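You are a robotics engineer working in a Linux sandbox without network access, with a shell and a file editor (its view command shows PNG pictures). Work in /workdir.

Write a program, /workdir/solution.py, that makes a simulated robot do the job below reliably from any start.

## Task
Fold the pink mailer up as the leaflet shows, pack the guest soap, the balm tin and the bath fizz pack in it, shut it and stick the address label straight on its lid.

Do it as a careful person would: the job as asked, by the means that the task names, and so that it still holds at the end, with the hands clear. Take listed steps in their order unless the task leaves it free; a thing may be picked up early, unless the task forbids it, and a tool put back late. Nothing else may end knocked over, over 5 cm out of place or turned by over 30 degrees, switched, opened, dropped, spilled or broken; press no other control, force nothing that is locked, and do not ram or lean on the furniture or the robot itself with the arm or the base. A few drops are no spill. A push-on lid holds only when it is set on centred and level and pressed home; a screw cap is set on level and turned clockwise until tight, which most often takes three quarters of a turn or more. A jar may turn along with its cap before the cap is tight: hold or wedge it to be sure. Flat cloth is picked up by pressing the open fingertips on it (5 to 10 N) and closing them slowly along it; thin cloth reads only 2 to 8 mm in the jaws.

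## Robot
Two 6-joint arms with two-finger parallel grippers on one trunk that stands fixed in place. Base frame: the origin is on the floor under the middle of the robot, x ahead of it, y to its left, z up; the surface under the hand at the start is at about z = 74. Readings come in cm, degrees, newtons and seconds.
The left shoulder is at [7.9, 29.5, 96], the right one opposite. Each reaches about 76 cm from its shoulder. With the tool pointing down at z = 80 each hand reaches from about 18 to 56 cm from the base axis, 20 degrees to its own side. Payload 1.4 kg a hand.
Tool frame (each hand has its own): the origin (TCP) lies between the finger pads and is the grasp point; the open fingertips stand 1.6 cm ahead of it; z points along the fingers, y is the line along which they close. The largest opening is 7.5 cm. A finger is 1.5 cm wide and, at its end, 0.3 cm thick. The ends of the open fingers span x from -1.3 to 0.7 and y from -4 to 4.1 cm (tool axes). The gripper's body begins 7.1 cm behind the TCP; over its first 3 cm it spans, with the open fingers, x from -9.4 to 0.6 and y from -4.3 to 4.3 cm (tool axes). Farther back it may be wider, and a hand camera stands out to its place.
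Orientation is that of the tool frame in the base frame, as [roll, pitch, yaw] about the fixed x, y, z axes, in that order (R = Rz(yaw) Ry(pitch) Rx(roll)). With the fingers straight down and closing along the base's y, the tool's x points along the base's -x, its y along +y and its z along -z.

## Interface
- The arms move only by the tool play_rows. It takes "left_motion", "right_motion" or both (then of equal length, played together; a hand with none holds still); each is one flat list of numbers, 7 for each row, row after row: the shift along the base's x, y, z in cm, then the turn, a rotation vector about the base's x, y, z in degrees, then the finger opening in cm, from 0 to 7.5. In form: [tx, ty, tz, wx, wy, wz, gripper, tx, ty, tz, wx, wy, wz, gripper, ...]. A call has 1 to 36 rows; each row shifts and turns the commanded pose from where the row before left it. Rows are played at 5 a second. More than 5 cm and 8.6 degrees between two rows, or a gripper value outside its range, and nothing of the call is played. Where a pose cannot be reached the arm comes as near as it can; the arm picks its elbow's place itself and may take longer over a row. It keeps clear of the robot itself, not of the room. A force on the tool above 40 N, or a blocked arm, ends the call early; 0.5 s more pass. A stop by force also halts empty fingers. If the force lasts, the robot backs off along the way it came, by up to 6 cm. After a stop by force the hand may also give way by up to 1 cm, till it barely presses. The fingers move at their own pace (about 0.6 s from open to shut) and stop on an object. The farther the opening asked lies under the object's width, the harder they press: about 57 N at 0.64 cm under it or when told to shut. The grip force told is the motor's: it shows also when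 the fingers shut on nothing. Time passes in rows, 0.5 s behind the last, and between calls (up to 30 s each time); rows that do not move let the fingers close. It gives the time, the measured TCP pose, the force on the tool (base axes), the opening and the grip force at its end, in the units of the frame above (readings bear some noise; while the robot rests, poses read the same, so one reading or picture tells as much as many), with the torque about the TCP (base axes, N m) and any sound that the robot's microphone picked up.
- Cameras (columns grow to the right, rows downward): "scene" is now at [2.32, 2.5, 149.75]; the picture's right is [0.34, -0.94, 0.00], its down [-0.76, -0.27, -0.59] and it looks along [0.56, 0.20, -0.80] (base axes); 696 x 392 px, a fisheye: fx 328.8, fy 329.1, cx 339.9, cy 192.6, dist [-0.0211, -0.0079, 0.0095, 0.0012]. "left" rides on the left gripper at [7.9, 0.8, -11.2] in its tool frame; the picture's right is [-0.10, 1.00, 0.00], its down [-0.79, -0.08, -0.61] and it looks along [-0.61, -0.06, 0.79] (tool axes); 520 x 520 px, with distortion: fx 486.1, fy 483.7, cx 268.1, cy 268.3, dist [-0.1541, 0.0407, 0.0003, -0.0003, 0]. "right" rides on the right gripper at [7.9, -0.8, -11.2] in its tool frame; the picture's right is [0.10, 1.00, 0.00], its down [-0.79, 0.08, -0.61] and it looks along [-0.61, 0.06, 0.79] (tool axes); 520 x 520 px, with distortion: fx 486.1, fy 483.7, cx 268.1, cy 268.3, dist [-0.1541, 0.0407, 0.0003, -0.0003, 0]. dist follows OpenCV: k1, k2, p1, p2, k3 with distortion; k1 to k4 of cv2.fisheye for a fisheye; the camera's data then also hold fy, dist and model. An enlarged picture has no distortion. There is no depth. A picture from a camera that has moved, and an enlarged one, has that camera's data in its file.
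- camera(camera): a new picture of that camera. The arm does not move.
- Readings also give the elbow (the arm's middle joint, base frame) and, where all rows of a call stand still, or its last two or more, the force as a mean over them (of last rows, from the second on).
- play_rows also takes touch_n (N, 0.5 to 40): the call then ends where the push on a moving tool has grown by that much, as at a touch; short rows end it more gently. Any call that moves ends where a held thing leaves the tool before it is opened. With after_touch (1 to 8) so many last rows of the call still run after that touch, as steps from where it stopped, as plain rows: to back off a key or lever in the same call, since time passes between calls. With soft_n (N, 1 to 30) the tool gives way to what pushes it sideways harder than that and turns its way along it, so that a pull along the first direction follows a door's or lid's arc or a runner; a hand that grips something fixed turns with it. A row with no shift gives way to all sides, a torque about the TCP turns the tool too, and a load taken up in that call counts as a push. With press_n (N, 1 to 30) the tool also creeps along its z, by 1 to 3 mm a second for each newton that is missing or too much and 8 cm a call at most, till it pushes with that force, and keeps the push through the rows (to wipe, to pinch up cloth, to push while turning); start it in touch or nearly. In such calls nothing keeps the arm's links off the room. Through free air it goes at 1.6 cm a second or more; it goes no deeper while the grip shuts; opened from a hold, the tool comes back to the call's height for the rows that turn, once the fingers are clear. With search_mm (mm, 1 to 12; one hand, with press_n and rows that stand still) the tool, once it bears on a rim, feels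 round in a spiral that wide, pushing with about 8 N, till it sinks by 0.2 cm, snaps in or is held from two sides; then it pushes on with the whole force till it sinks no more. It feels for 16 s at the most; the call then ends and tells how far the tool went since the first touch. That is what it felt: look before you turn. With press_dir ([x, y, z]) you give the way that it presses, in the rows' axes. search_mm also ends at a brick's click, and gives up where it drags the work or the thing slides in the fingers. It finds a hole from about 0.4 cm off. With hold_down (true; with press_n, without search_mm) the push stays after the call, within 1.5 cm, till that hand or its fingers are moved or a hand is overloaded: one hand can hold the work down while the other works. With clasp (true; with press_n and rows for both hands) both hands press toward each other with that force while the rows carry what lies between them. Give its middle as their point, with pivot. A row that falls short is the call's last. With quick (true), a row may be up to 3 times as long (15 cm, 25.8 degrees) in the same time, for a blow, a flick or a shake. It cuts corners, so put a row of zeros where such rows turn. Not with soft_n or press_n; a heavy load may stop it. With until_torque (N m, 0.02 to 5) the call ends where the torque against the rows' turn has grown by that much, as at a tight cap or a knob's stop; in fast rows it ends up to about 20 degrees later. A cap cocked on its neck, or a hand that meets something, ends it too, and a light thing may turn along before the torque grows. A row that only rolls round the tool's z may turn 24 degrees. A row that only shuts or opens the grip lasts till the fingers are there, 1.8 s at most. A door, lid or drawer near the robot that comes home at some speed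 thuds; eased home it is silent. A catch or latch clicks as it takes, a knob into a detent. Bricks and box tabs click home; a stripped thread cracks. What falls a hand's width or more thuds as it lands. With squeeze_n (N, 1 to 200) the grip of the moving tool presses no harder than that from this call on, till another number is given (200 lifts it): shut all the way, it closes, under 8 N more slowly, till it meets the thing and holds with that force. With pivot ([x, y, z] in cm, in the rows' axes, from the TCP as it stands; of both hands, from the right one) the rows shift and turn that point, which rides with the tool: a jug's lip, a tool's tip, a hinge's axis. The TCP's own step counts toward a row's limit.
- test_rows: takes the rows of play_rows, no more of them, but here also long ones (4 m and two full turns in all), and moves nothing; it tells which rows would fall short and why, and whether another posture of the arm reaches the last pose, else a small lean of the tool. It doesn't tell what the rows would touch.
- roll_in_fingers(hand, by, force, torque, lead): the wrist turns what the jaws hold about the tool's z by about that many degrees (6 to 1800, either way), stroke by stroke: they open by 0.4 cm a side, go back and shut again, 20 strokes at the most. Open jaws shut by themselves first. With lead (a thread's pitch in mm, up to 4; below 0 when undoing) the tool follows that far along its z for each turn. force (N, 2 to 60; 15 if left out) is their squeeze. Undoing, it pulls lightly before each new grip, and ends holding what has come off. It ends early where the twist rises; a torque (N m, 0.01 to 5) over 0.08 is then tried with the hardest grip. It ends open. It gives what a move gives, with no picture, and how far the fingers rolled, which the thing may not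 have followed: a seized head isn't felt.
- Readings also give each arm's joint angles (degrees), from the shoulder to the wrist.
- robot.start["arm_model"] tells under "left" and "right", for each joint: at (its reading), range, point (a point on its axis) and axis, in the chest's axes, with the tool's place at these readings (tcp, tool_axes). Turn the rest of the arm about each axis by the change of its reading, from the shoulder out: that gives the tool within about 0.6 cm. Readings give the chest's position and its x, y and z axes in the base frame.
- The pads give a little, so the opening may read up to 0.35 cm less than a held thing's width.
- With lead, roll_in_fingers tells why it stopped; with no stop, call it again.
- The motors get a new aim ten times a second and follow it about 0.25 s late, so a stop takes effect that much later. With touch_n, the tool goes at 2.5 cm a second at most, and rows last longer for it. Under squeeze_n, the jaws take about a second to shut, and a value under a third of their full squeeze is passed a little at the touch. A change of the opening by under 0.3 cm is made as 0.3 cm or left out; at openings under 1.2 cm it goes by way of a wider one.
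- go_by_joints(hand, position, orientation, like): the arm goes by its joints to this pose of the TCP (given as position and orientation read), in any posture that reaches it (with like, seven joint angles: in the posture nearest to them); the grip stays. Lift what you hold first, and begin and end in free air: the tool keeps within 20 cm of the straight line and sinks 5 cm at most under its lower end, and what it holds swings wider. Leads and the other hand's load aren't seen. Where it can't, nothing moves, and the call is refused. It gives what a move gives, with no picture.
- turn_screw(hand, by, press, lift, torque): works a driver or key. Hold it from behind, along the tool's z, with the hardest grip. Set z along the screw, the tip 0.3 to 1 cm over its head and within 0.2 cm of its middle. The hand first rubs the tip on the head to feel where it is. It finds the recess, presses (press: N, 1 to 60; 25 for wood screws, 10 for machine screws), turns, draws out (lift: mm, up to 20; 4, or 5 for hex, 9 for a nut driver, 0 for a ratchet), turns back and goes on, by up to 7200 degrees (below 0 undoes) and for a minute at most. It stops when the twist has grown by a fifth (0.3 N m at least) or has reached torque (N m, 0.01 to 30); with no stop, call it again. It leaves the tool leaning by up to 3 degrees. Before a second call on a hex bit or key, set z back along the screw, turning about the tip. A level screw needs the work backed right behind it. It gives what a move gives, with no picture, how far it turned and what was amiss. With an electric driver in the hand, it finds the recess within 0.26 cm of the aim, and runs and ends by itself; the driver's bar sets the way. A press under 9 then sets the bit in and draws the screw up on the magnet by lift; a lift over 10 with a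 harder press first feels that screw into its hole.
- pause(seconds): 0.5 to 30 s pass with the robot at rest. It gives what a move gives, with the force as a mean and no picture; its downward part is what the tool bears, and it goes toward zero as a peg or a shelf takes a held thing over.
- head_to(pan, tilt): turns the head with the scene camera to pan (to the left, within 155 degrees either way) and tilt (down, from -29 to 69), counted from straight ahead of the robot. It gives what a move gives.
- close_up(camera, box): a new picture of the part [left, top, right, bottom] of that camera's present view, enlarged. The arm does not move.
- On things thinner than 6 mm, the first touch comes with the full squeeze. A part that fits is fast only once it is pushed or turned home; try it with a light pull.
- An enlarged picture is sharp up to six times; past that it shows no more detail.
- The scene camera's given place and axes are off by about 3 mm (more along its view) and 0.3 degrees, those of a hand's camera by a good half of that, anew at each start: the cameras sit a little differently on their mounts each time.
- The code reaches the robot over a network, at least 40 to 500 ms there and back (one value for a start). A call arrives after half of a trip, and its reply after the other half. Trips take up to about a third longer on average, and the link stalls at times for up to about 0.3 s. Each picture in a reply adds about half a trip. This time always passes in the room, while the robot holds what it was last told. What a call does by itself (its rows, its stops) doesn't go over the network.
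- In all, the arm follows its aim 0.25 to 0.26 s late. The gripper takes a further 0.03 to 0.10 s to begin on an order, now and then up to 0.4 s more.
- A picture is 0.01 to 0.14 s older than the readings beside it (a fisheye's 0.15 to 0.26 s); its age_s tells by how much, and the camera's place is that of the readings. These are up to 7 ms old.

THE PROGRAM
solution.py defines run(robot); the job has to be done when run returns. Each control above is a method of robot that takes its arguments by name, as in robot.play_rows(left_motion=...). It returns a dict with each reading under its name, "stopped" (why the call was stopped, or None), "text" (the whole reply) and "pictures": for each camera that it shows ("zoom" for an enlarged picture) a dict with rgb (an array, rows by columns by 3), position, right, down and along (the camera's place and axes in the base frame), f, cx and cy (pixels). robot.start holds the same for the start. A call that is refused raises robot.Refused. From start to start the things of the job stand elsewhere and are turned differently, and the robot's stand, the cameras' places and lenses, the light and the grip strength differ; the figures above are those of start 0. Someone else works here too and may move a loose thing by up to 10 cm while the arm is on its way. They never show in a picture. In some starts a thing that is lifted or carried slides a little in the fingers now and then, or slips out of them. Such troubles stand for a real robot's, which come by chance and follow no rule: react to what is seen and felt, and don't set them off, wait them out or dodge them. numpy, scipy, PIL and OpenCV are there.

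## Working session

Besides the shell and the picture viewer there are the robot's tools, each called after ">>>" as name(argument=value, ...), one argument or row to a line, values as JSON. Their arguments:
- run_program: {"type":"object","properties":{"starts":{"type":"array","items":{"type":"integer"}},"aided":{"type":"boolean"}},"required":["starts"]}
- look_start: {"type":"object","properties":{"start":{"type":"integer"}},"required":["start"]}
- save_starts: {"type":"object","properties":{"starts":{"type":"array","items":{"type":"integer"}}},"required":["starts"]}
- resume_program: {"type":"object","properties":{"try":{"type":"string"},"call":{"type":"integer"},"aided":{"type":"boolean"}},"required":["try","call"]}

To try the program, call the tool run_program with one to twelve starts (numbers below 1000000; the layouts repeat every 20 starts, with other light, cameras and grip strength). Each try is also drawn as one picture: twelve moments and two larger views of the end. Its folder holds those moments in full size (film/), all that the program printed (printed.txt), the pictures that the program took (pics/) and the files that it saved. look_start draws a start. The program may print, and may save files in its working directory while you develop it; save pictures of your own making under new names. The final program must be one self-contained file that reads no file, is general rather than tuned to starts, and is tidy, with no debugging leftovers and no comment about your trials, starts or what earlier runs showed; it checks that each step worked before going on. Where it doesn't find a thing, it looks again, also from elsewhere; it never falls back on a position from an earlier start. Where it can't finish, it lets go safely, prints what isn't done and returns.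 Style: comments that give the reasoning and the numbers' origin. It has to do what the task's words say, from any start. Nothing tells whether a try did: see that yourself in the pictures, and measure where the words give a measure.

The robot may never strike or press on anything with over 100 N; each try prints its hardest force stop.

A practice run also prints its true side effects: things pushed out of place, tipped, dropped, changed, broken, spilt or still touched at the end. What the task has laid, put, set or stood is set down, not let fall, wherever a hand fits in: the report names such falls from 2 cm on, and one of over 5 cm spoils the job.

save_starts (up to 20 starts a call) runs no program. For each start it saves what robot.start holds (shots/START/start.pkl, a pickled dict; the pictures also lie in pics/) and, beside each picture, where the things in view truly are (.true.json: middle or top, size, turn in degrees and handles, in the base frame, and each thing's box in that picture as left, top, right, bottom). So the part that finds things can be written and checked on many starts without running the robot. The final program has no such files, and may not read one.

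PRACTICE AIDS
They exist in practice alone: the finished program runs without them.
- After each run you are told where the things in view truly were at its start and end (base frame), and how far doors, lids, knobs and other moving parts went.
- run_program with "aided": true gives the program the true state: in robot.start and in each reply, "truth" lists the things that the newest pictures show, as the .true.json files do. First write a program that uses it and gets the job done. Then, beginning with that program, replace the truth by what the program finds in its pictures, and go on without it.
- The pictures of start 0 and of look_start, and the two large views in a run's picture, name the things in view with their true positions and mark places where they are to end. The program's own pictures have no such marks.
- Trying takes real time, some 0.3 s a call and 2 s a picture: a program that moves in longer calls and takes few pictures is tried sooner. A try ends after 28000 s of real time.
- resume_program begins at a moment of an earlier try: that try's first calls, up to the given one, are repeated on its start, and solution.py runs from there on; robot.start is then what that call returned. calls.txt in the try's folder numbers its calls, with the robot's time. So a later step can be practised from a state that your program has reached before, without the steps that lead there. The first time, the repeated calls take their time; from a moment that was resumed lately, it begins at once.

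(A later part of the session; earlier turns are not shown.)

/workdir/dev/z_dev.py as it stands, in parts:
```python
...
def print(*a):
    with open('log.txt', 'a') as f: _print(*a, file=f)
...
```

```bash
cd /workdir && ls shots | wc -l; ls shots/5 shots/5/pics; ls pics | wc -l; ls runs/*/pics 2>/dev/null | wc -l; ./P 105_start17 294 323 | cut -c1-170; ./P 105_start9 302 346 | cut -c1-170
```

```text
40
shots/5:
pics
start.pkl
survey.pkl

shots/5/pics:
000_left.json
000_left.png
000_left.true.json
000_right.json
000_right.png
000_right.true.json
000_scene.json
000_scene.png
000_scene.true.json
7
3
294 @ 337 box[-0.1 -0.1 0.1] -0/0
295 l[-2. 4.9 8. ] e[-0.7 0.1 -0.7] f[ 1.5 0. -0.5] w3.4/0 box[-0.1 -0.1 0.1] -0/0
296 @ 339 box[-0.1 0.1 0.1] 0/0
297 l[-1.9 4.9 2.1] e[-0.5 0. -0.6] f[ 1.9 -0.2 -1.8] w3.4/0 box[-0.1 0.1 0.1] 0/0
298 l[-1.7 4.9 2.2] e[-0.3 -0. -0.5] f[ 1.8 -0.2 -2.2] w0.9/51 box[-0.1 -0. 0.2] 0/0
299 l[-2.2 8.6 3.6] e[-0.6 -0. -0.8] f[ 1.5 0.4 -12.4] w0.9/51 box[-0.1 -0. 0.1] 0/0
300 @ 344 box[-0.1 -0. 0.1] -0/0
301 l[3.4 9.4 3.5] e[-0.8 -0.1 -0.9] f[ 1.1 0.6 -11.3] w0.9/51 box[5.4 0.8 0.1] -0/0
302 @ 346 box[0.3 0.1 0.1] -1/0
303 r[ 7.4 -15.1 11.7] e[-0.1 -0. -0. ] f[ 0. -0.4 1.3] w4.0/0 box[0.3 0.1 0.1] -1/0
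304 r[ 3.3 -8. 12.1] e[0.3 0.2 0.5] f[-1.7 2. 1.3] w3.0/1 box[0.5 0.1 0.2] 0/0 Rw=78
305 r[ 3.5 -7.8 12.3] e[ 0.5 -0.1 0.6] f[-2.8 2.7 2. ] w3.0/2 box[0.5 0.1 0.3] 0/1
306 r[ 3.7 -6.9 12.3] e[ 0.6 -0.2 0.7] f[-2.5 3. 1.7] w3.0/1 box[0.5 0.1 0.3] 0/1 Lid=-3 Rw=101
307 r[ 3.7 -6.9 12.4] e[ 0.5 -0.2 0.7] f[-2.2 3. 1.5] w3.0/1 box[0.5 0.2 0.3] 0/1
308 r[ 1.7 -13. 11.8] e[0.2 0.1 0.1] f[-0.6 -0.8 0.8] w6.0/0 box[0.5 0.2 0.1] 0/0 Rw=56
309 @ 354 box[-0.1 -0. 0.1] -1/0
310 r[ 4. -9.7 11.9] e[ 0.2 -0. 0.2] f[-0.1 -0.1 0.2] w6.0/0
311 r[ 4.2 -9.2 12.1] e[ 0.9 -0.2 0.4] f[-0.7 0.9 -0.4] w5.0/0 box[-0.1 -0. 0.1] -1/0 Rw=58
312 r[ 4. -8.3 12. ] e[ 1.3 -0.7 0.4] f[-1.3 3.1 -0.7] w4.7/0 box[-0.1 -0. 0.3] -1/1 Lid=6 Rw=66
313 r[ 4.1 -8.3 12.1] e[ 1.5 -0.7 0.5] f[-1.1 3.5 -0.7] w4.7/0
314 r[ 4.2 -8.2 12.2] e[ 1.5 -0.6 0.5] f[-1.2 3.8 -0.8] w4.7/0
315 r[ 4.2 -8.2 12.2] e[ 1.5 -0.6 0.5] f[-1.1 4.1 -0.7] w4.7/0
316 r[ 4.4 -7.9 12.3] e[ 1.7 -0.3 0.7] f[-1.5 3.7 -0.9] w4.7/0 box[-0.1 -0. 0.3] -1/1 Rw=59
317 r[ 4.4 -7.9 12.5] e[ 1.8 -0.3 0.8] f[-1.6 3.6 -0.9] w4.7/0 box[-0.1 -0. 0.3] -1/1 Rw=57
318 r[ 4.4 -7.9 12.4] e[ 1.8 -0.3 0.8] f[-1.6 3.6 -1. ] w4.7/0
319 r[ 4.4 -7.9 12.5] e[ 1.8 -0.3 0.8] f[-1.6 3.6 -0.9] w4.7/0
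320 r[ 5. -7.4 10.5] e[ 1.7 -3.9 -1.2] f[-0.3 8.7 -1.4] w2.7/0 box[0.1 0.1 0.4] 0/2
321 r[ 0.1 -11.9 11.6] e[ 0.1 -0. -0.1] f[ 0.1 -0.2 0.5] w7.5/0 box[-0.1 0.2 0.1] -1/0 B=91
   SEE 322 [0.3 0.1 0.6] right wing:56>68
322 @ 367 box[-0.1 -0. 0.1] -1/0
323 r[ 1.4 -12.9 11.3] e[-0.1 0.2 -0.4] f[-0.2 -1.1 1.3] w5.9/0
302 @ 346 box[-1. 0.4 0.1] 1/0
303 l[-1.7 5. 8.2] e[-0.3 0.2 -0.5] f[ 0.6 -0.4 0.2] w3.4/0 box[-1. 0.4 0.1] 1/0
304 @ 348 box[-1.1 0.4 0.1] 2/0
305 l[-2.1 5.2 2. ] e[-0.5 0.4 -0.7] f[-0.3 -0. 1.5] w3.4/0 box[-1.1 0.4 0.1] 2/0
306 l[-2. 5.1 2.1] e[-0.4 0.4 -0.6] f[-0.7 0.2 1.9] w0.9/58 box[-1.1 0.7 0.2] 1/0
307 l[-2.3 9. 3.7] e[-0.6 0.5 -0.7] f[ -0.8 0.3 -10.9] w0.9/58 box[-1.1 0.7 0.1] 1/0
308 @ 352 box[-0.9 0.5 0.1] -0/0
309 l[ 2.9 13.5 3.6] e[-1.1 0.6 -0.8] f[ -0.7 0.2 -10.1] w0.9/58 box[4.3 5.1 0.1] 2/0
310 @ 355 box[-1. 0.5 0.1] 0/0
311 r[ 6.8 -15.2 11.4] e[-0.6 -0.2 -0.2] f[ 0.8 0.5 -0.3] w4.0/0 box[-1. 0.5 0.1] 0/0
312 r[ 2.9 -8. 12.2] e[-0. 0.2 0.5] f[ 0.6 2.2 -0.3] w3.1/1 box[-0.8 0.5 0.2] 1/0 Rw=78
313 r[ 3.1 -7.7 12.2] e[0.2 0. 0.6] f[ 0.4 3.2 -0.3] w3.1/1 box[-0.8 0.5 0.2] 1/0 Rw=83
314 r[ 3.3 -6.8 12.3] e[ 0.2 -0.1 0.6] f[ 0.4 3.4 -0.4] w3.1/2 box[-0.8 0.6 0.2] 1/1 Rw=106
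315 r[ 3.3 -6.8 12.3] e[ 0.2 -0.1 0.6] f[ 0.5 3.3 -0.5] w3.1/2 box[-0.8 0.6 0.2] 1/1 Rw=108
316 r[ 1.4 -13. 12.1] e[0.1 0.1 0.4] f[-0.3 -0.4 -0.4] w6.0/0 box[-0.8 0.6 0.1] 1/0 Rw=60
317 @ 362 box[-1. 0.5 0.1] 0/0
318 r[ 3.8 -9.7 12. ] e[ 0.1 -0. 0.3] f[-0.2 -0. -0. ] w6.0/0
319 r[ 4. -9.2 12.2] e[ 0.9 -0.3 0.5] f[-0.8 1.1 -1.1] w5.0/0 box[-1. 0.5 0.1] 0/0 Rw=63
320 r[ 2.7 -7.9 12.1] e[ 0.1 -0.3 0.4] f[-0. 2.7 -1.1] w4.7/0 box[-1. 0.5 0.2] 0/0 Rw=98
321 r[ 2.6 -6. 12. ] e[-0.5 0.6 0.4] f[0.4 1.2 0.7] w3.9/0 box[-1. 0.5 0.2] 0/0 Lid=-4 Rw=128
322 r[ 3.8 -4.9 12.2] e[-0.3 0.6 0.5] f[ 0.3 1.5 -0.1] w2.8/0 box[-1. 0.5 0.2] 0/0 Rw=150
323 r[ 2.8 -3.6 11.2] e[-0.3 -0. -0.5] f[ 0.6 0.4 -0.2] w2.8/0 box[-1. 0.5 0.1] 0/0 Rw=144
324 r[ -0.2 -12. 11.1] e[-0.1 -0.1 -0.6] f[0.1 0. 0.4] w7.5/0 box[-1. 0.5 0.1] 0/0 Rw=83
325 @ 370 box[-1. 0.5 0.1] 0/0
326 l[-1.3 8.6 8.7] e[ 0.3 -0.3 0.4] f[-0.7 0.5 0.6] w4.0/0 box[-1. 0.5 0.1] 0/0 Li=96
327 l[-22.2 43.1 22.7] e[ 0. -0.1 0.3] f[-0.2 0.1 -0.7] w4.0/0 r[-21.4 -45.5 22.4] e[ 0. 0.1 -0. ] f[-0.1 -0.5 0.8] w7.5/0 box[-1. 0.5 0.1] 0/0
328 @ 374 box[-1.1 0.4 0.1] 0/0
329 r[ 7.3 -3.6 24.3] e[-0.2 0.2 0.5] f[ 0.6 -0.1 -0.2] w3.9/0 box[-1.1 0.4 0.1] 0/0
330 @ 376 box[-1.1 0.3 0.1] 1/0
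331 r[ 2.7 -3.7 16.6] e[-0.3 0.1 -0.3] f[ 2.1 0.5 -3.2] w3.0/2 box[-0.1 0.3 0.1] 1/0 Lid=6 tuck flap=72
332 r[ 2.7 -3.8 16.5] e[-0.3 0. 0. ] f[ 4.5 1.8 -4.7] w3.0/2 box[-0.1 0.3 0.1] 1/0 tuck flap=74
333 r[ 3.4 -3.8 16.4] e[ 0.2 -0. 1. ] f[ 1.3 0.2 -4.7] w3.0/3 box[-0.1 0.3 0.1] 1/0 Lid=3 tuck flap=79
334 r[ 3.3 -3.8 16.2] e[0.2 0. 0.8] f[ 1.6 0.1 -5.6] w3.0/3 box[-0.1 0.3 0.2] 1/0 tuck flap=82
335 r[ 3.3 -3.8 15.8] e[0.2 0. 0.4] f[ 1.5 -0.2 -5.8] w3.0/3 box[-0.1 0.3 0.2] 1/0 tuck flap=89
336 r[ 3.2 -3.8 15.3] e[ 0.1 0. -0.1] f[ 0.9 -0.6 -5.1] w3.0/3 box[-0.1 0.3 0.2] 1/0 Lid=3 tuck flap=101
   SEE 337 [ 0.3  0.1 -0.8] tuck:102>115
337 @ 383 box[-1. 0.3 0.2] 1/0 tuck
338 l[ 5.2 1.5 14.1] e[-0.3 -0. -0.3] f[ 0.2 0.3 -0.8] w2.9/1 box[-1. 0.3 0.1] 1/0 tuck flap=133
339 r[ -4.1 -13. 12. ] e[-0.2 0. 0.2] f[ 2.6 1.2 -1.3] w3.0/0 box[-1. 0.3 0.1] 1/0 tuck
340 r[-23.5 -49.4 22.7] e[ 0.3 -0. 0.3] f[-0.8 -0.3 -3.5] w3.0/0 box[-1. 0.3 0.1] 1/0 tuck
   SEE 341 [ 0.4  0.  -1. ] tuck:133>127
341 @ 388 box[-1.1 0.4 0.1] 1/0 tuck
342 l[-3.1 1.8 7.7] e[-0.3 0.3 -0.7] f[ 0.1 -0.3 -1.8] w3.3/3 box[-1.4 0.7 0.1] 1/0 Lw=88 Lid=71 Rw=88 tuck flap=125
343 l[-2.4 1.4 6.3] e[ 0.9 -0.1 0.7] f[ -1.7 1. -10.9] w4.6/2 box[-1.2 0.6 0.1] 1/0 Lid=80 tuck flap=98
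344 l[-4.5 0.9 18.3] e[ 0.3 -0.1 0.3] f[-0.1 -0.1 -0.3] w4.6/0 box[-1.2 0.6 0.1] 1/0 tuck
345 l[-23.9 42.7 22.4] e[0.2 0. 0. ] f[-0.3 -0. -0.2] w4.6/0 box[-1.2 0.6 0.1] 1/0 tuck
346 @ 393 box[-1.1 0.4 0.1] 1/0 tuck
```

```bash
cd /workdir && cat > /tmp/w.py <<'E'
import re,glob,sys
for d in sorted(glob.glob('runs/'+sys.argv[1]+'*')):
    L=open(d+'/log.txt').read().splitlines()
    for S,s in (('L','l'),('R','r')):
        a=[i for i,l in enumerate(L) if l.startswith('== pack_all' if S=='L' else '== wing_left')]
        if not a: continue
        out=[];n=0
        for l in L[a[0]+1:]:
            if l.startswith('=='): break
            m=re.match(r'\d+ '+s+r'\[ ?(\S+) +(\S+) +(\S+) ?\] e\[ ?(\S+) +(\S+) .*? f\[ ?(\S+) +(\S+) +(\S+?) ?\] w([\d.]+)',l)
            A={k:int(v) for k,v in re.findall(r' (\w+)[=~](-?\d+)',l)} or (A if out else {})
            if m and float(m[3])>9.5 and float(m[1])>1 and len(out)<11: out.append(f"{float(m[1])},{abs(float(m[2]))}e{float(m[4])}:{A.get(S+'w',0)}"+(f"L{A['Lid']}" if 'Lid' in A else ''))
        print(d[9:],S,' '.join(out))
E
python3 /tmp/w.py 105; python3 terr.py 105 2>&1 | tail -20
```

```text
start0 L 8.2,15.1e-0.3:0 4.5,7.9e0.5:78 4.5,7.7e0.5:81 4.8,6.8e0.6:105 4.8,6.8e0.6:106 3.0,12.7e0.5:58 5.4,9.7e0.6:66 5.1,9.1e0.8:79 3.7,7.4e0.1:104 4.6,5.7e-0.0:128 5.4,5.1e0.2:143
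start0 R 8.2,15.1e-0.3:0 4.3,9.1e0.3:115 4.5,8.7e0.5:126 4.5,5.4e0.4:129L-5 4.5,5.4e0.4:129L-5 2.9,13.0e0.4:71L-5 5.1,9.6e0.3:71 5.1,9.1e0.8:72 4.1,8.0e0.5:102 3.8,6.2e-0.3:132L-3 4.9,5.0e-0.3:153L-5
start1 L 7.0,15.3e-0.4:0 2.8,8.2e-0.1:76 2.9,7.9e0.0:79 3.0,7.1e0.0:102 3.1,6.9e0.0:104 1.4,13.0e0.0:58 3.7,9.8e0.0:59 3.8,9.4e0.6:67 2.6,8.0e0.1:99 2.6,6.2e-0.4:124L-4 3.5,4.9e-0.6:147L-3
start1 R 6.6,15.1e-0.8:0 3.1,8.0e0.2:77 3.1,7.9e0.2:79 3.5,7.1e0.4:97L-4 3.4,7.0e0.3:101L-3 1.5,13.0e0.1:56L-3 3.8,9.8e0.1:56L-3 4.0,9.3e0.8:58L3 2.7,8.0e0.1:98 2.6,6.1e-0.5:127L-4 3.7,4.9e-0.4:150L-4
start15 L 7.5,15.3e-0.2:0 3.2,8.0e0.0:79 3.3,7.7e0.1:81 3.4,6.9e0.1:102 3.4,6.8e0.0:104 1.8,13.1e0.2:57 3.9,9.7e-0.1:57 4.0,9.2e0.5:60 3.6,8.3e0.7:83L4 2.8,7.1e-0.2:112L-3 3.6,5.7e-0.4:140L-4
start15 R 7.3,15.1e-0.4:0 3.4,8.1e0.2:78 3.4,7.8e0.3:80 3.9,7.1e0.5:98L-3 3.8,6.9e0.5:102L-3 1.9,13.0e0.2:56L-3 4.2,9.7e0.2:56L-3 4.2,9.2e0.8:58L3 4.0,8.5e1.2:70L7 4.0,8.4e1.1:70L7 4.0,8.4e1.2:70L7
start17 L 7.0,15.0e-0.5:0 3.2,8.1e0.2:79 3.3,7.9e0.3:80 3.5,7.1e0.4:104L-3 3.5,6.9e0.4:108 1.5,12.9e0.1:59 3.9,9.5e0.1:60 4.1,9.1e0.8:65 2.4,7.5e-0.2:106 3.2,5.6e-0.4:136L-4 3.7,5.0e-0.5:146L-5
start17 R 7.4,15.1e-0.1:0 3.3,8.0e0.3:78 3.5,7.8e0.5:79 3.7,6.9e0.6:101L-3 3.7,6.9e0.5:102L-3 1.7,13.0e0.2:56L-3 4.0,9.7e0.2:56L-3 4.2,9.2e0.9:58 4.0,8.3e1.3:66L6 4.1,8.3e1.5:66L6 4.2,8.2e1.5:66L6
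start3 L 7.7,15.0e-0.3:0 3.5,7.8e0.0:79 3.7,7.5e0.3:82 4.0,6.7e0.3:101L-5 3.9,6.6e0.3:103L-4 2.1,12.8e0.1:57L-4 4.4,9.7e0.1:57L-4 4.5,9.0e0.8:65 3.5,7.9e0.4:96 3.5,6.0e-0.3:126L-4 4.4,4.9e-0.3:147L-4
start3 R 7.7,15.2e-0.3:0 3.7,8.1e0.2:78 3.7,7.9e0.3:80 4.0,7.1e0.3:101L-3 4.0,7.0e0.4:103L-3 2.2,13.2e0.2:57L-3 4.3,9.8e0.0:57L-3 4.5,9.2e0.7:60 4.5,8.5e1.3:71L5 4.8,8.4e1.6:71L5 4.9,8.3e1.7:68L5
start5 L 7.7,14.9e-0.1:0 3.4,8.1e0.1:78 3.4,7.7e0.2:83 3.7,6.7e0.3:107 3.7,6.7e0.2:108 2.0,13.1e0.2:60 4.0,9.7e-0.1:60 4.1,9.2e0.6:62 3.5,8.3e0.6:88 2.8,6.8e-0.3:117 3.7,5.4e-0.4:142L-4
start5 R 7.6,15.0e-0.2:0 3.4,7.8e0.1:80 3.5,7.7e0.3:81 3.8,6.8e0.4:100L-5 3.8,6.7e0.4:102L-4 1.9,12.8e0.1:56L-4 4.2,9.5e0.1:56L-4 4.4,9.1e0.9:60 3.3,8.0e0.4:92 3.2,6.5e-0.2:119L-3 4.2,4.7e-0.3:149L-4
start8 L 7.1,15.1e-0.3:0 3.0,8.1e0.1:78 3.2,7.8e0.3:80 3.4,7.0e0.4:103 3.4,6.9e0.4:107 1.5,13.0e0.1:58 4.0,9.7e0.3:61 3.5,9.1e0.4:76 2.6,7.5e0.0:105 3.0,5.7e-0.5:128L-3 3.8,5.1e-0.3:143
start8 R 6.9,15.1e-0.6:0 3.0,8.1e0.1:78 3.1,7.8e0.2:80 3.4,7.1e0.3:99L-3 3.4,6.9e0.3:104L-3 1.4,13.0e0.0:56L-3 3.7,9.8e-0.0:56L-3 3.9,9.3e0.8:60 3.0,8.1e0.5:95 2.5,6.3e-0.4:123L-3 3.7,4.7e-0.4:149L-4
start9 L 7.1,15.2e-0.3:0 2.9,8.1e-0.0:77 2.9,7.8e0.1:81 3.3,6.7e0.2:109L-4 3.2,6.7e0.2:109L-3 1.5,13.1e0.1:61L-3 3.7,9.9e-0.0:61L-3 3.9,9.3e0.8:66 2.4,7.7e-0.1:105 2.9,5.8e-0.4:132L-4 3.7,5.2e-0.3:147L-5
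start9 R 6.8,15.2e-0.6:0 2.9,8.0e-0.0:78 3.1,7.7e0.2:83 3.3,6.8e0.2:106 3.3,6.8e0.2:108 1.4,13.0e0.1:60 3.8,9.7e0.1:60 4.0,9.2e0.9:63 2.7,7.9e0.1:98 2.6,6.0e-0.5:128L-4 3.8,4.9e-0.3:150L-4
105_start0    truth-track [-0.5 -0.1]  hand reads too far: u(r)     -  v(l)   0.1  v(r)     -  z     -     -
105_start1    truth-track [-0.1  0.3]  hand reads too far: u(r)  -0.1  v(l)   0.1  v(r)     -  z   0.0   0.1
105_start15   truth-track [-0.5  0.1]  hand reads too far: u(r)  -0.0  v(l)   0.0  v(r)     -  z   0.0   0.1
105_start17   truth-track [0.1 0. ]  hand reads too far: u(r)  -0.2  v(l)   0.1  v(r)     -  z  -0.1   0.0
105_start3    truth-track [ 0.3 -0.2]  hand reads too far: u(r)   0.2  v(l)   0.0  v(r)     -  z  -0.2  -0.2
105_start5    truth-track [-0.6  0. ]  hand reads too far: u(r)   0.1  v(l)     -  v(r)  -0.0  z   0.0   0.0
105_start8    truth-track [-0.7 -0.2]  hand reads too far: u(r)     -  v(l)  -0.1  v(r)     -  z   0.0  -0.1
105_start9    truth-track [-0.9  0.4]  hand reads too far: u(r)   0.1  v(l)     -  v(r)  -0.0  z   0.0  -0.1
```

```bash
cd /workdir && grep -n "GIFTS =" -A8 dev/c_see.py dev/b_model.py | head -20; ./P 105_start9 233 279 | cut -c1-190; ./P 105_start1 263 310 | grep -i "confirm\|soap\|tin\|fizz" | cut -c1-190
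```

```text
dev/c_see.py:210:GIFTS = {"guest soap": (4.0, 6.2, 2.2), "bath fizz pack": (7.8, 3.8, 2.4), "balm tin": (4.7, 4.7, 2.1)}
dev/c_see.py-211-BODIES = {name: block((-a / 2, a / 2), (-b / 2, b / 2), (0, c)) for name, (a, b, c) in (GIFTS | {LABEL: (9, 6, 0)}).items()}
dev/c_see.py-212-BODIES["balm tin"] = drum((0, 0, 0), (0, 0, 2.1), 2.35, 24)
dev/c_see.py-213-COLOURED = BODIES | {"balm tin": drum((0, 0, 1.2), (0, 0, 2.1), 2.35, 24)}
dev/c_see.py-214-FEEDER = block((-1.8, 9.7), (-6, 6), (-7.5, 0))
dev/c_see.py-215-BOARD = block((-11.5, 11.5), (-6, 6), (0, 0.8))
dev/c_see.py-216-
dev/c_see.py-217-
dev/c_see.py-218-def colours(rgb, wood):
233 @ 272 box[-0.9 0.5 0.1] 1/0
235 l[14. 24.2 4.8] e[-0.2 -0. -0.5] f[-0.5 0.3 1.2] w7.5/0 box[-0.9 0.5 0.1] 1/0
   confirm 236 soap [ 0.3 -0.4 -0.1  5. ]
237 l[14.5 24. 4.2] e[ 0. 0.2 -0.2] f[ 0.7 -0.6 -1.4] w7.5/0
238 l[14.4 23.9 1.6] e[ 0. 0.1 -0.1] f[ 0.8 -0.6 -1.5] w7.5/0
239 l[14.4 23.9 1.5] e[ 0. 0.1 -0.1] f[ 0.5 -0.4 -1. ] w6.2/9
240 l[14.7 23.9 5.8] e[0.3 0.1 0.1] f[-0.3 -0.2 -0.5] w6.2/9 box[-0.9 0.5 0.1] 1/0 soap[14.9 23.7 6.2]/1
241 l[ 2.1 -1.7 7.6] e[-0.4 0.5 -0.6] f[-1.7 0.4 3.8] w6.2/9 box[-0.9 0.5 0.1] 1/0 soap[ 2.2 -1.8 8. ]/2
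242 @ 282 box[-0.9 0.5 0.1] 0/0 soap[ 2.2 -1.8 8. ]/1
   confirm 243 soap [ 0.1 -0.  -0.   0. ]
244 l[ 2.1 -1.9 1. ] e[-0.2 0.3 -0.1] f[-0.3 -0.1 0.2] w6.2/10 box[-0.9 0.5 0.1] 0/0 soap[ 2.2 -2.1 1.4]/1
245 l[ 2.3 -2. 8.9] e[ 0.2 -0.1 -0.1] f[-0.6 0.3 0.4] w6.7/0 box[-0.9 0.5 0.1] 0/0 soap[ 2.2 -2. 1.4]/0
246 l[-16. 48.8 22.6] e[0.2 0.3 0.2] f[-0.5 -0.6 -3. ] w6.7/0 box[-0.9 0.5 0.1] 0/0 soap[ 2.2 -2. 1.4]/0
247 @ 288 box[-0.9 0.5 0.1] 0/0 soap[ 2.2 -2. 1.4]/0
250 l[ 1.1 32.3 4.6] e[-0.3 -0.1 -0.6] f[-0.3 0.3 0.7] w7.2/0 box[-0.9 0.5 0.1] 0/0 soap[ 2.2 -2. 1.4]/0
   confirm 251 fizz [ 0.1  0.3 -0.   0. ]
252 l[ 1.4 32.5 4. ] e[-0.2 -0.2 -0.3] f[ 0.4 1.1 -2.2] w7.2/0 box[-0.9 0.5 0.1] 0/0 soap[ 2.2 -2. 1.4]/0
253 l[ 1.5 32.5 1.5] e[-0.1 -0.1 -0.1] f[ 0.5 0.8 -2. ] w7.2/0 box[-0.9 0.5 0.1] 0/0 soap[ 2.2 -2. 1.4]/0
254 l[ 1.4 32.5 1.4] e[-0.1 -0.1 -0.2] f[ 0.5 0.9 -2.1] w3.7/14
255 l[ 1.8 32.4 5.9] e[ 0.3 -0.3 0.3] f[ 0. 1. -2.2] w3.7/15 box[-0.9 0.5 0.1] 0/0 soap[ 2.2 -2. 1.4]/0 fizz[ 2. 32.3 6.6]/2
256 l[-0.1 3.7 7.8] e[-0.2 0.1 -0.3] f[-0. -0.2 1. ] w3.7/15 box[-0.9 0.5 0.1] 0/0 soap[ 2.2 -2. 1.4]/0 fizz[0.4 3.6 8.4]/0
257 @ 298 box[-0.9 0.4 0.1] 1/0 soap[ 2.2 -2. 1.4]/0 fizz[0.4 3.6 8.4]/0
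   confirm 258 fizz [ 0.1  0.  -0.   0. ]
259 l[-0.6 4. 0.8] e[-0.4 0.4 -0.1] f[ 0.2 -0.5 -0.1] w3.7/14 box[-0.9 0.4 0.1] 1/0 soap[ 2.2 -2. 1.4]/0 fizz[-0. 3.9 1.5]/0
260 l[-0.3 3.7 9.2] e[ 0.3 -0.2 0.4] f[ 0. 0. -0.7] w4.3/0 box[-1. 0.5 0.1] 0/0 soap[ 2.3 -2.1 1.4]/0 fizz[-0.1 3.8 1.5]/0
261 l[-16.8 48.6 22.4] e[0.5 0.6 0. ] f[-0.6 -0.9 0. ] w4.3/0 box[-1. 0.5 0.1] 0/0 soap[ 2.3 -2.1 1.4]/0 fizz[-0.1 3.8 1.5]/0
262 @ 304 box[-0.9 0.4 0.1] 0/0 soap[ 2.3 -2.1 1.4]/0 fizz[-0.1 3.8 1.5]/0
265 l[ 8. 27.6 4.9] e[ 0. -0.4 -0.2] f[ 0.8 0.7 -1.2] w7.5/0 box[-0.9 0.4 0.1] 0/0 soap[ 2.3 -2.1 1.4]/0 fizz[-0.1 3.8 1.5]/0
   confirm 266 tin [ 0.4  0.2 -0.3  0. ]
267 l[ 8.5 27.8 3.9] e[ 0.1 -0.3 -0.1] f[ 0.2 0.6 -0.3] w7.5/0
268 l[ 8.4 28.1 1.4] e[ 0. -0.2 0.1] f[ 0.4 0.3 -0.8] w7.5/0
269 l[ 8.6 28.2 1.3] e[ 0.3 -0.1 0. ] f[-0.5 0.2 0.6] w4.6/8
270 l[ 9. 28.1 5.4] e[ 0.6 -0. 0.1] f[-1.2 0. 1.1] w4.6/8 box[-0.9 0.4 0.1] 0/0 soap[ 2.3 -2.1 1.4]/0 fizz[-0.1 3.8 1.5]/0 tin[ 8. 28.3 6. ]/1
271 l[-1.7 -2.1 8.1] e[-0.2 0.1 -0. ] f[ 1. -0.6 -1.4] w4.6/8 box[-0.9 0.4 0.1] 0/0 soap[ 2.3 -2.1 1.4]/0 fizz[-0.1 3.8 1.5]/0 tin[-2.7 -2.1 8.6]/2
272 @ 314 box[-1. 0.4 0.1] 0/0 soap[ 2.3 -2.1 1.4]/0 fizz[-0.1 3.8 1.5]/0 tin[-2.7 -2.2 8.6]/2
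   confirm 273 tin [ 0.4 -0.1 -0.   0. ]
274 l[-2. -1.8 0.8] e[-0.4 0.3 -0.3] f[ 0.3 -0. -0.4] w4.6/8 box[-1. 0.4 0.1] 0/0 soap[ 2.3 -2.1 1.4]/0 fizz[-0.1 3.8 1.5]/0 tin[-2.9 -1.9 1.4]/1
275 l[-2. -1.8 8.8] e[-0. 0. -0.1] f[-0.3 0.3 0.9] w5.2/0 box[-1. 0.4 0.1] 0/0 soap[ 2.3 -2.1 1.4]/0 fizz[-0.1 3.8 1.5]/0 tin[-2.9 -1.9 1.3]/0
276 l[-17.3 47.6 22.8] e[-0. -0.4 0.4] f[-0.6 0.8 -1. ] w5.2/0 box[-1. 0.4 0.1] 0/0 soap[ 2.3 -2.1 1.4]/0 fizz[-0.1 3.8 1.5]/0 tin[-2.9 -1.9 1.3]/0
277 @ 320 box[-1. 0.3 0.1] 0/0 soap[ 2.3 -2.1 1.4]/0 fizz[-0.1 3.8 1.5]/0 tin[-2.9 -1.9 1.3]/0
279 r[-2. -8.5 8.7] e[-1.1 -0.1 -0.4] f[ 4.4 0.1 -4. ] w3.4/0 box[-1. 0.3 0.1] 0/0 soap[ 2.3 -2.1 1.4]/0 fizz[-0.1 3.8 1.5]/0 tin[-2.9 -1.9 1.3]/0
   confirm 266 soap [ 0.2  1.  -0.  -4. ]
270 l[12.6 27. 5.2] e[-0.4 -0.2 -0.5] f[-0.8 0.5 1. ] w6.2/10 box[0.4 0.5 0.1] -5/0 soap[ 9.7 27.4 5.4]/0
271 l[ 2. -2.1 7.8] e[-0.5 0.1 -0.4] f[ 1.3 -0.3 -0.7] w6.2/9 box[0.4 0.5 0.1] -5/0 soap[ 1.7 -2.1 8.2]/1
272 @ 316 box[-0.3 0.4 0.1] -0/0 soap[ 1.7 -2.1 8.2]/1
273 l[ 1.6 -2.2 7.4] e[-0.8 0. -0.8] f[ 3.3 -0.2 -3.8] w6.2/10 box[-0.3 0.4 0.1] -0/0 soap[ 1.9 -2.5 7.9]/1
274 @ 318 box[-0.4 0.4 0.1] -0/0 soap[ 1.9 -2.5 8. ]/1
   confirm 275 soap [ 0.6 -0.2 -0.   0.5]
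276 l[ 0.8 -1.8 0.8] e[-0.8 0.3 -0.4] f[ 2.4 -0.5 -3.3] w6.2/10 box[-0.3 0.3 0.1] -0/0 soap[ 1.1 -1.9 1.4]/0
277 l[ 0.7 -1.7 8.8] e[-0.2 0.1 0. ] f[-0.4 0.3 0.4] w6.7/0 box[-0.3 0.3 0.1] -0/0 soap[ 1.1 -1.9 1.4]/0
278 l[-22.3 43.3 22.6] e[-0.2 0.1 0.2] f[ 0.6 -0.6 -0.8] w6.7/0 box[-0.3 0.3 0.1] -0/0 soap[ 1.1 -1.9 1.4]/0
279 @ 324 box[-0.2 0.3 0.1] -0/0 soap[ 1.1 -1.9 1.4]/0
282 l[14.5 42.3 5.1] e[-0.4 -0.1 -0.1] f[-0.6 -0.1 1.2] w7.3/0 box[-0.2 0.3 0.1] -0/0 soap[ 1.1 -1.9 1.4]/0
   confirm 283 fizz [ 0.3  0.1 -0.1  0. ]
287 l[15. 42.4 4.4] e[-0.2 -0.2 -1.2] f[-1.4 -0.1 2.4] w3.7/13 box[-0.2 0.3 0.1] -0/0 soap[ 1.1 -1.9 1.4]/0 fizz[14.7 42.2 4.5]/1
288 l[-0.7 4. 7.3] e[-0.8 0.4 -0.8] f[-0.3 0.3 2.3] w3.7/14 box[-0.2 0.3 0.1] -0/0 soap[ 1.1 -1.9 1.4]/0 fizz[-0.8 3.9 7.9]/2
289 @ 334 box[-0.3 0.3 0.1] -0/0 soap[ 1.1 -1.9 1.4]/0 fizz[-0.7 3.9 8. ]/2
   confirm 290 fizz [0.2 0.2 0.3 7. ]
291 l[-0.8 3.7 0.9] e[-0.7 0.3 -0.2] f[ 1.3 -0.2 -2.4] w3.7/13 box[-0.3 0.3 0.1] -0/0 soap[ 1.1 -1.9 1.4]/0 fizz[-0.9 3.6 1.5]/1
292 l[-0.9 3.7 8.9] e[-0.1 0.1 0. ] f[-1. 0.5 1.1] w4.3/0 box[-0.3 0.3 0.1] -0/0 soap[ 1.1 -2.1 1.4]/0 fizz[-1. 3.6 1.5]/0
293 l[-22.2 43.3 22.7] e[-0.2 0.2 0.3] f[ 0.4 -0.6 -2.2] w4.3/0 box[-0.3 0.3 0.1] -0/0 soap[ 1.1 -2.1 1.4]/0 fizz[-1. 3.6 1.5]/0
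294 @ 339 box[-0.2 0.3 0.1] -0/0 soap[ 1.1 -2.1 1.4]/0 fizz[-1. 3.6 1.5]/0
297 l[12.8 34.8 5. ] e[-0.2 -0.3 -0.1] f[-0.7 0.4 1.4] w7.5/0 box[-0.2 0.3 0.1] -0/0 soap[ 1.1 -2.1 1.4]/0 fizz[-1. 3.6 1.5]/0
   confirm 298 tin [ 0.3  0.4 -0.2  0. ]
302 l[13.1 35.5 5.1] e[-0.2 -0.1 -0.4] f[-2.2 -0.2 3.6] w4.6/14 box[-0.2 0.3 0.1] -0/0 soap[ 1.1 -2.1 1.4]/0 fizz[-1. 3.6 1.5]/0 tin[12.4 35. 5.3]/0
303 l[-2. -1.9 7.5] e[-0.5 0.3 -0.5] f[-0.3 0.4 1.8] w4.6/15 box[-0.2 0.3 0.1] -0/0 soap[ 1.1 -2.1 1.4]/0 fizz[-1. 3.6 1.5]/0 tin[-2.6 -1.9 8. ]/1
304 @ 350 box[-0.3 0.4 0.1] 0/0 soap[ 1.1 -2.1 1.4]/0 fizz[-1. 3.6 1.5]/0 tin[-2.6 -1.9 8. ]/1
   confirm 305 tin [ 0.2 -0.1 -0.   0. ]
306 l[-2.5 -1.9 1.5] e[-0.6 0.3 0.3] f[ 1.7 -0.5 -3.9] w4.6/13 box[-0.3 0.4 0.1] 0/0 soap[ 1.2 -2.1 1.4]/0 fizz[-1. 3.6 1.5]/0 tin[-2.7 -1.9 2.4]/37
307 l[-2.7 -1.9 9.6] e[-0.2 -0.1 0.1] f[ 0.6 0.2 -1.1] w5.2/0 box[-0.3 0.4 0.1] 0/0 soap[ 1.2 -2.1 1.4]/0 fizz[-1. 3.6 1.5]/0 tin[-2.7 -2. 2.4]/36
308 l[-22.5 43.7 22.4] e[-0.3 0.5 -0. ] f[ 1.2 -1.6 0. ] w5.2/0 box[-0.3 0.4 0.1] 0/0 soap[ 1.2 -2.1 1.4]/0 fizz[-1. 3.6 1.5]/0 tin[-2.7 -2. 2.4]/36
309 @ 355 box[-0.2 0.4 0.1] -0/0 soap[ 1.2 -2.1 1.4]/0 fizz[-1. 3.6 1.5]/0 tin[-2.7 -2. 2.4]/36
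```

```bash
cd /workdir && cat dev/c_see.py
```

```text
def pinkness(rgb):
    return (rgb[..., 0] + rgb[..., 2] - 2 * rgb[..., 1]) / (rgb.sum(-1) + 30)


def flat_mask(scale, size, turn=0.0):
    """The flat blank seen from above: rows run along x, columns along y, the base's middle in the centre."""
    mask = np.zeros((size, size), np.uint8)
    for panel in PANELS.values():
        pts = np.array(panel[3]) @ rot(Z, turn)[:2, :2].T
        cv2.fillPoly(mask, [np.round(16 * (pts[:, ::-1] * scale + size // 2)).astype(np.int32)], 1, shift=4)
    return mask


def flat_outline():
    scale, size = 40, 2400
    mask = flat_mask(scale, size)
    c = max(cv2.findContours(mask, cv2.RETR_EXTERNAL, cv2.CHAIN_APPROX_NONE)[0], key=len)[:, 0, ::-1].astype(float)
    t = np.roll(c, -5, 0) - np.roll(c, 5, 0)
    n = (np.c_[t[:, 1], -t[:, 0]] / (np.linalg.norm(t, axis=1)[:, None] + 1e-9))[::12]
    c = c[::12]
    free = mask[tuple((c + 0.6 * scale * n).astype(int).T)] == 0
    return np.c_[(c[free] - size // 2) / scale, np.full(free.sum(), CARD)], np.c_[n[free], np.zeros(free.sum())]


OUTLINE, OUTWARD = flat_outline()


def nudge(x):
    return pose(from_rotvec(x[3:6]), x[:3])


def level(x, y, z, yaw):
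    return pose(rot(Z, yaw), (x, y, z))


def apart(A, B):
    """How far two places differ: cm of shift, with three degrees of turn counted as one."""
    return np.linalg.norm(between(A, B) / (1, 1, 1, 3, 3, 3))


def within(frame, place, length, width):
    return bool((abs(apply(inv(frame), place[:3, 3])[:2]) < (length, width)).all())


def yaw_of(T):
    return np.degrees(np.arctan2(T[1, 0], T[0, 0]))


def search_blank(view, table):
    scale, size = 2, 121
    x, y = np.meshgrid(np.arange(-20, 100, 1 / scale), np.arange(-70, 70, 1 / scale), indexing="ij")
    rgb = cv2.GaussianBlur(view.from_above(x, y, table), (0, 0), 0.8)
    p = pinkness(rgb)
    lit = rgb.mean(-1) > 90
    wood = np.percentile(p[lit & (x > 20) & (x < 65) & (abs(y) < 45)], 35)
    seen = ((p > wood + 0.05) & lit).astype(np.float32) - ((p < wood + 0.03) & lit)
    best = (-1,)
    for yaw in range(-180, 180, 3):
        mask = flat_mask(scale, size, yaw)
        template = 1.5 * mask.astype(np.float32) - 0.5 * cv2.dilate(mask, np.ones((9, 9))).astype(np.float32)
        _, score, _, (col, row) = cv2.minMaxLoc(cv2.matchTemplate(seen, template, cv2.TM_CCORR))
        at = row + size // 2, col + size // 2
        best = max(best, (score / abs(template).sum(), x[at], y[at], table, yaw))
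    return level(*best[1:]) if best[0] > 0.35 else None


class Sighting:
    """The flat blank's outline matched in one picture; blank is its pose in the camera's frame."""

    def __init__(self, view, blank, reaches):
        self.view, self.blank = view, blank
        rgb = view.rgb
        pink = cv2.GaussianBlur(rgb[..., 0] + rgb[..., 2] - 2 * rgb[..., 1], (0, 0), 1.2)
        box = np.ones((9, 9))
        dark = (rgb.mean(-1) < 0.5 * np.percentile(rgb.mean(-1), 80)).astype(np.uint8)
        hidden = cv2.dilate(cv2.morphologyEx(dark, cv2.MORPH_OPEN, box), box).astype(np.float32)
        x = np.zeros(6)
        for reach in reaches:
            p, along, out = (view.pixels(apply(self.blank, OUTLINE + 0.05 * d)) for d in (0, np.cross(Z, OUTWARD), OUTWARD))
            n = (along - p)[:, ::-1] * (-1, 1)
            n *= (np.sign(((out - p) * n).sum(1)) / (np.linalg.norm(n, axis=1) + 1e-9))[:, None]
            steps = np.linspace(-reach, reach, max(41, 2 * reach + 1))
            line = p[:, None] + steps[:, None] * n[:, None]
            if reach > 5:
                edge = -np.gradient(view.sample(line, pink), steps, axis=1)
            else:
                slope = np.gradient(view.sample(line), steps, axis=1)
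                edge = np.linalg.norm(slope, axis=-1) * (slope[..., 2] < 0)
            clear = view.inside(line, 4) & (view.sample(line, hidden) < 0.1)
            edge *= clear
            k = edge.argmax(1)
            visible = clear[:, len(steps) // 2]
            ok = (edge.max(1) > 3) & view.inside(p) & (k > 0) & (k < len(steps) - 1)
            self.points, self.normals, self.found = OUTLINE[ok], n[ok], line[ok, k[ok]]
            fit = least_squares(lambda x: np.r_[self.misfit(blank @ nudge(x)), x / (2, 2, 2, 4, 4, 4)], x, loss="cauchy", f_scale=reach / 6)
            x, self.blank = fit.x, blank @ nudge(fit.x)
        hits = (abs(self.misfit(self.blank)) < 1.5).sum()
        self.good = hits > 70 and hits > 0.7 * visible.sum()
        self.information = fit.jac.T @ fit.jac
        around = view.pixels(apply(self.blank, OUTLINE + 1.5 * OUTWARD))
        self.wood = np.median(view.sample(around[None])[0, ok], axis=0) if ok.any() else None

    def misfit(self, blank):
        return ((self.view.pixels(apply(blank, self.points)) - self.found) * self.normals).sum(1)


def cut_edges(name):
    """The sides of a panel that are no creases, as strips of the card's thickness, and the ways they face."""
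    corners = np.array([(u, v, 0) for u, v in PANELS[name][3]], float)
    creases = [((*pivot, 0), axis) for other, (parent, pivot, axis, _) in PANELS.items() if parent and name in (other, parent)]
    strips, facing = [], []
    for a, b in zip(corners, np.roll(corners, -1, 0)):
        if not any(abs(np.cross(np.array([a, b]) - pivot, axis)).max() < 0.25 for pivot, axis in creases):
            out = unit(np.cross(b - a, Z))
            strips.append(np.array([a, b, b, a]) + np.outer((1, 1, -1, -1), CARD / 2 * Z))
            facing.append(out * np.sign(out @ (a - corners.mean(0))))
    return corners, np.reshape(strips, (-1, 4, 3)), np.reshape(facing, (-1, 3))


SHAPES = {name: cut_edges(name) for name in PANELS}


def fill(image, px, value):
    cv2.fillPoly(image, [np.round(16 * np.clip(px, -1e4, 1e4)).astype(np.int32)], value, shift=4)


def shadow(view, bodies):
    """The pixels that convex bodies cover."""
    mask = np.zeros(view.rgb.shape[:2], np.uint8)
    for body in bodies:
        fill(mask, cv2.convexHull(view.project(body).astype(np.float32)), 1)
    return mask


def climb(score, x, steps, rounds=4):
    """The nearest summit of a score, sought along one number after the other with ever shorter steps."""
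    x, best = np.array(x, float), score(x)
    for scale in 0.5 ** np.arange(rounds):
        before = -np.inf
        while best > before:
            before = best
            for step in scale * np.r_[np.diag(steps), -np.diag(steps)]:
                while (trial := score(x + step)) > best:
                    x, best = x + step, trial
    return x, best


class Likeness:
    """How well a drawing of the mailer matches a picture. Its faces are pink; its cut edges show the flutes as a fine, hard pattern."""

    def __init__(self, view, wood, hiding):
        self.view = view.halved()
        grey, square = np.log(cv2.GaussianBlur(view.rgb[..., 1], (0, 0), 0.7) + 15), np.ones((7, 7))
        rough = cv2.morphologyEx(grey, cv2.MORPH_CLOSE, square) - cv2.morphologyEx(grey, cv2.MORPH_OPEN, square)
        free = 1 - cv2.dilate(shadow(self.view, hiding), square)
        pink = np.clip((pinkness(self.view.rgb) - pinkness(wood) - 0.05) / 0.03, -1, 1).astype(np.float32)
        closed = cv2.morphologyEx(pink, cv2.MORPH_CLOSE, square[:5, :5])
        self.face = pink * free
        self.edge = cv2.GaussianBlur(np.clip(halved(rough) / 0.2 - 0.4, 0, 3) + closed - pink - 1, (0, 0), 0.7) * free

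    def drawing(self, box, angles):
        """1 on faces and 2 on cut edges; the higher panels cover the lower."""
        image = np.zeros(self.face.shape, np.uint8)
        poses, seen = panel_poses(angles), inv(self.view.T) @ box
        for name in sorted(PANELS, key=lambda name: apply(poses[name], SHAPES[name][0])[:, 2].mean()):
            (corners, strips, facing), T = SHAPES[name], seen @ poses[name]
            fill(image, self.view.pixels(apply(T, corners)), 1)
            for strip in self.view.pixels(apply(T, strips[facing @ unit(inv(T)[:3, 3]) > 0.55])):
                fill(image, strip, 2)
        return image

    def score(self, box, angles):
        image = self.drawing(box, angles)
        return self.face[image == 1].sum() + self.edge[image == 2].sum()

    def share(self, box, angles):
        seen = self.face[self.drawing(box, angles) == 1]
        return (seen > 0).sum() / max(1, np.count_nonzero(seen))

    def placed(self, box, angles):
        """The best match anywhere in the picture; one that lies far from the expected place must be clearly better."""
        found = [box]
        for turn in range(-40, 41, 8):
            turned = box @ pose(rot(Z, turn))
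            overlap = cv2.matchTemplate(np.pad(self.face, 90), (self.drawing(turned, angles) > 0).astype(np.float32), cv2.TM_CCORR)
            turned[:3, 3] = self.view.on_level(self.view.project(box[:3, 3]) + cv2.minMaxLoc(overlap)[3] - 90, box[2, 3])
            found.append(turned)
        return max(found, key=lambda place: self.score(place, angles) - 150 * min(8, apart(place, box)))

    def fit(self, box, angles, loose):
        """The mailer's place and the angles of the loose panels."""
        def state(x):
            return box @ level(x[0], x[1], 0, x[2]), angles | dict(zip(loose, x[3:]))

        def score(x):
            return self.score(*state(x)) - 0.5 * abs(x[3:] - expected).sum()

        expected = np.array([angles[name] for name in loose])
        box, x = self.placed(box, angles), np.r_[0., 0, 0, expected]
        for _ in range(2):
            for k, name in enumerate(loose, 3):
                x = max([x] + [np.r_[x[:k], angle, x[k + 1:]] for angle in range(-60 * ("front ear" in name), 121, 2)], key=score)
            x, _ = climb(score, x, [0.4, 0.4, 2] + [4] * len(loose))
        return state(x)


LABEL = "address label"
GIFTS = {"guest soap": (4.0, 6.2, 2.2), "bath fizz pack": (7.8, 3.8, 2.4), "balm tin": (4.7, 4.7, 2.1)}
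BODIES = {name: block((-a / 2, a / 2), (-b / 2, b / 2), (0, c)) for name, (a, b, c) in (GIFTS | {LABEL: (9, 6, 0)}).items()}
BODIES["balm tin"] = drum((0, 0, 0), (0, 0, 2.1), 2.35, 24)
COLOURED = BODIES | {"balm tin": drum((0, 0, 1.2), (0, 0, 2.1), 2.35, 24)}
FEEDER = block((-1.8, 9.7), (-6, 6), (-7.5, 0))
BOARD = block((-11.5, 11.5), (-6, 6), (0, 0.8))


def colours(rgb, wood):
    """Masks of the colours that matter. Red and blue are taken against green, and all against the table's wood, which cancels the light's cast."""
    ratio = np.log((cv2.GaussianBlur(rgb, (0, 0), 1) + 8) / (wood + 8))
    red, blue, light = ratio[..., 0] - ratio[..., 1], ratio[..., 2] - ratio[..., 1], ratio.mean(-1)
    grey = (blue - red > 0.11) & (blue > 0.04) & (blue < 0.33) & (abs(red + 0.09) < 0.11)
    paper = light > np.maximum(-0.25, cv2.dilate(light, np.ones((len(light) // 4,) * 2)) - 0.3)
    return {"guest soap": (blue > 0.29) & (red > 0.03),
            "bath fizz pack": (red < -0.25) & (blue < 0.25) & (light > -1.6),
            "balm tin": (blue < -0.27) & (red < 0.2),
            LABEL: grey & paper,
            "dark": (blue > 0) & (light < -0.4) | grey & ~paper,
            "clutter": (grey | (blue < -0.25)) & (light > -0.6) | (blue > 0.33) & (red < 0)}


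def candidates(view, wood, name, z):
    """Middles of the patches, seen from above at height z, that have a thing's colour and about its size; the likeliest first."""
    x, y = np.meshgrid(np.arange(15, 75, 0.25), np.arange(-65, 65, 0.25), indexing="ij")
    masks = colours(view.from_above(x, y, z), wood)
    mask = masks[name].astype(np.uint8)
    mask = cv2.morphologyEx(cv2.morphologyEx(mask, cv2.MORPH_OPEN, np.ones((3, 3))), cv2.MORPH_CLOSE, np.ones((15, 15)))
    _, _, stats, middles = cv2.connectedComponentsWithStats(mask)
    misfit = abs(np.log(stats[:, cv2.CC_STAT_AREA] / 16 / np.ptp(BODIES[name][:, :2], axis=0).prod()))
    if name == LABEL:
        misfit += 1 - 3 * cv2.blur(masks["dark"].astype(np.float32), (60, 60))[tuple(middles[:, ::-1].astype(int).T)].clip(0, 0.4)
    return [level(15 + middles[k, 1] / 4, -65 + middles[k, 0] / 4, z, 0) for k in np.argsort(misfit)[:6] if misfit[k] < 1.1]


def match_thing(view, wood, name, guess, turns=(0,), rise=0.0, hiding=()):
    """The place near guess where a thing's outline covers most of its colour, and that colour's share in it, less what spills over.
    White is part of the wrappers, so it counts a little for them. rise is the step in height: 0 where that is known."""
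    masks, free = colours(view.rgb, wood), 1 - shadow(view, hiding)
    worth = np.select([masks[name], masks[LABEL]], [1, 0.3], -1).astype(np.float32)
    worth = cv2.morphologyEx(worth, cv2.MORPH_CLOSE, np.ones((9, 9))) * free

    def place(x):
        return guess @ level(x[0], x[1], x[2] * rise, x[3])

    def covered(body, x, image):
        return image[shadow(view, [apply(place(x), body)]) > 0]

    def score(x):
        return covered(COLOURED[name], x, worth).sum() - 30 * abs(x[:3]).sum()

    x = max((climb(score, np.r_[0., 0, 0, turn], (0.5, 0.5, 1, 8), 5) for turn in turns), key=lambda found: found[1])[0]
    if name == LABEL and len(turns) > 1:
        x = max(x, x + (0, 0, 0, 180), key=lambda x: covered(FEEDER, x, masks["dark"]).sum())
    inside, around = COLOURED[name], COLOURED[name] * (1.4, 1.4, 1)
    spill = covered(around, x, masks[name]).sum() - covered(inside, x, masks[name]).sum()
    return place(x), (covered(inside, x, masks[name] * free).sum() - 1.5 * spill) / (covered(inside, x, free).sum() + 100)
```

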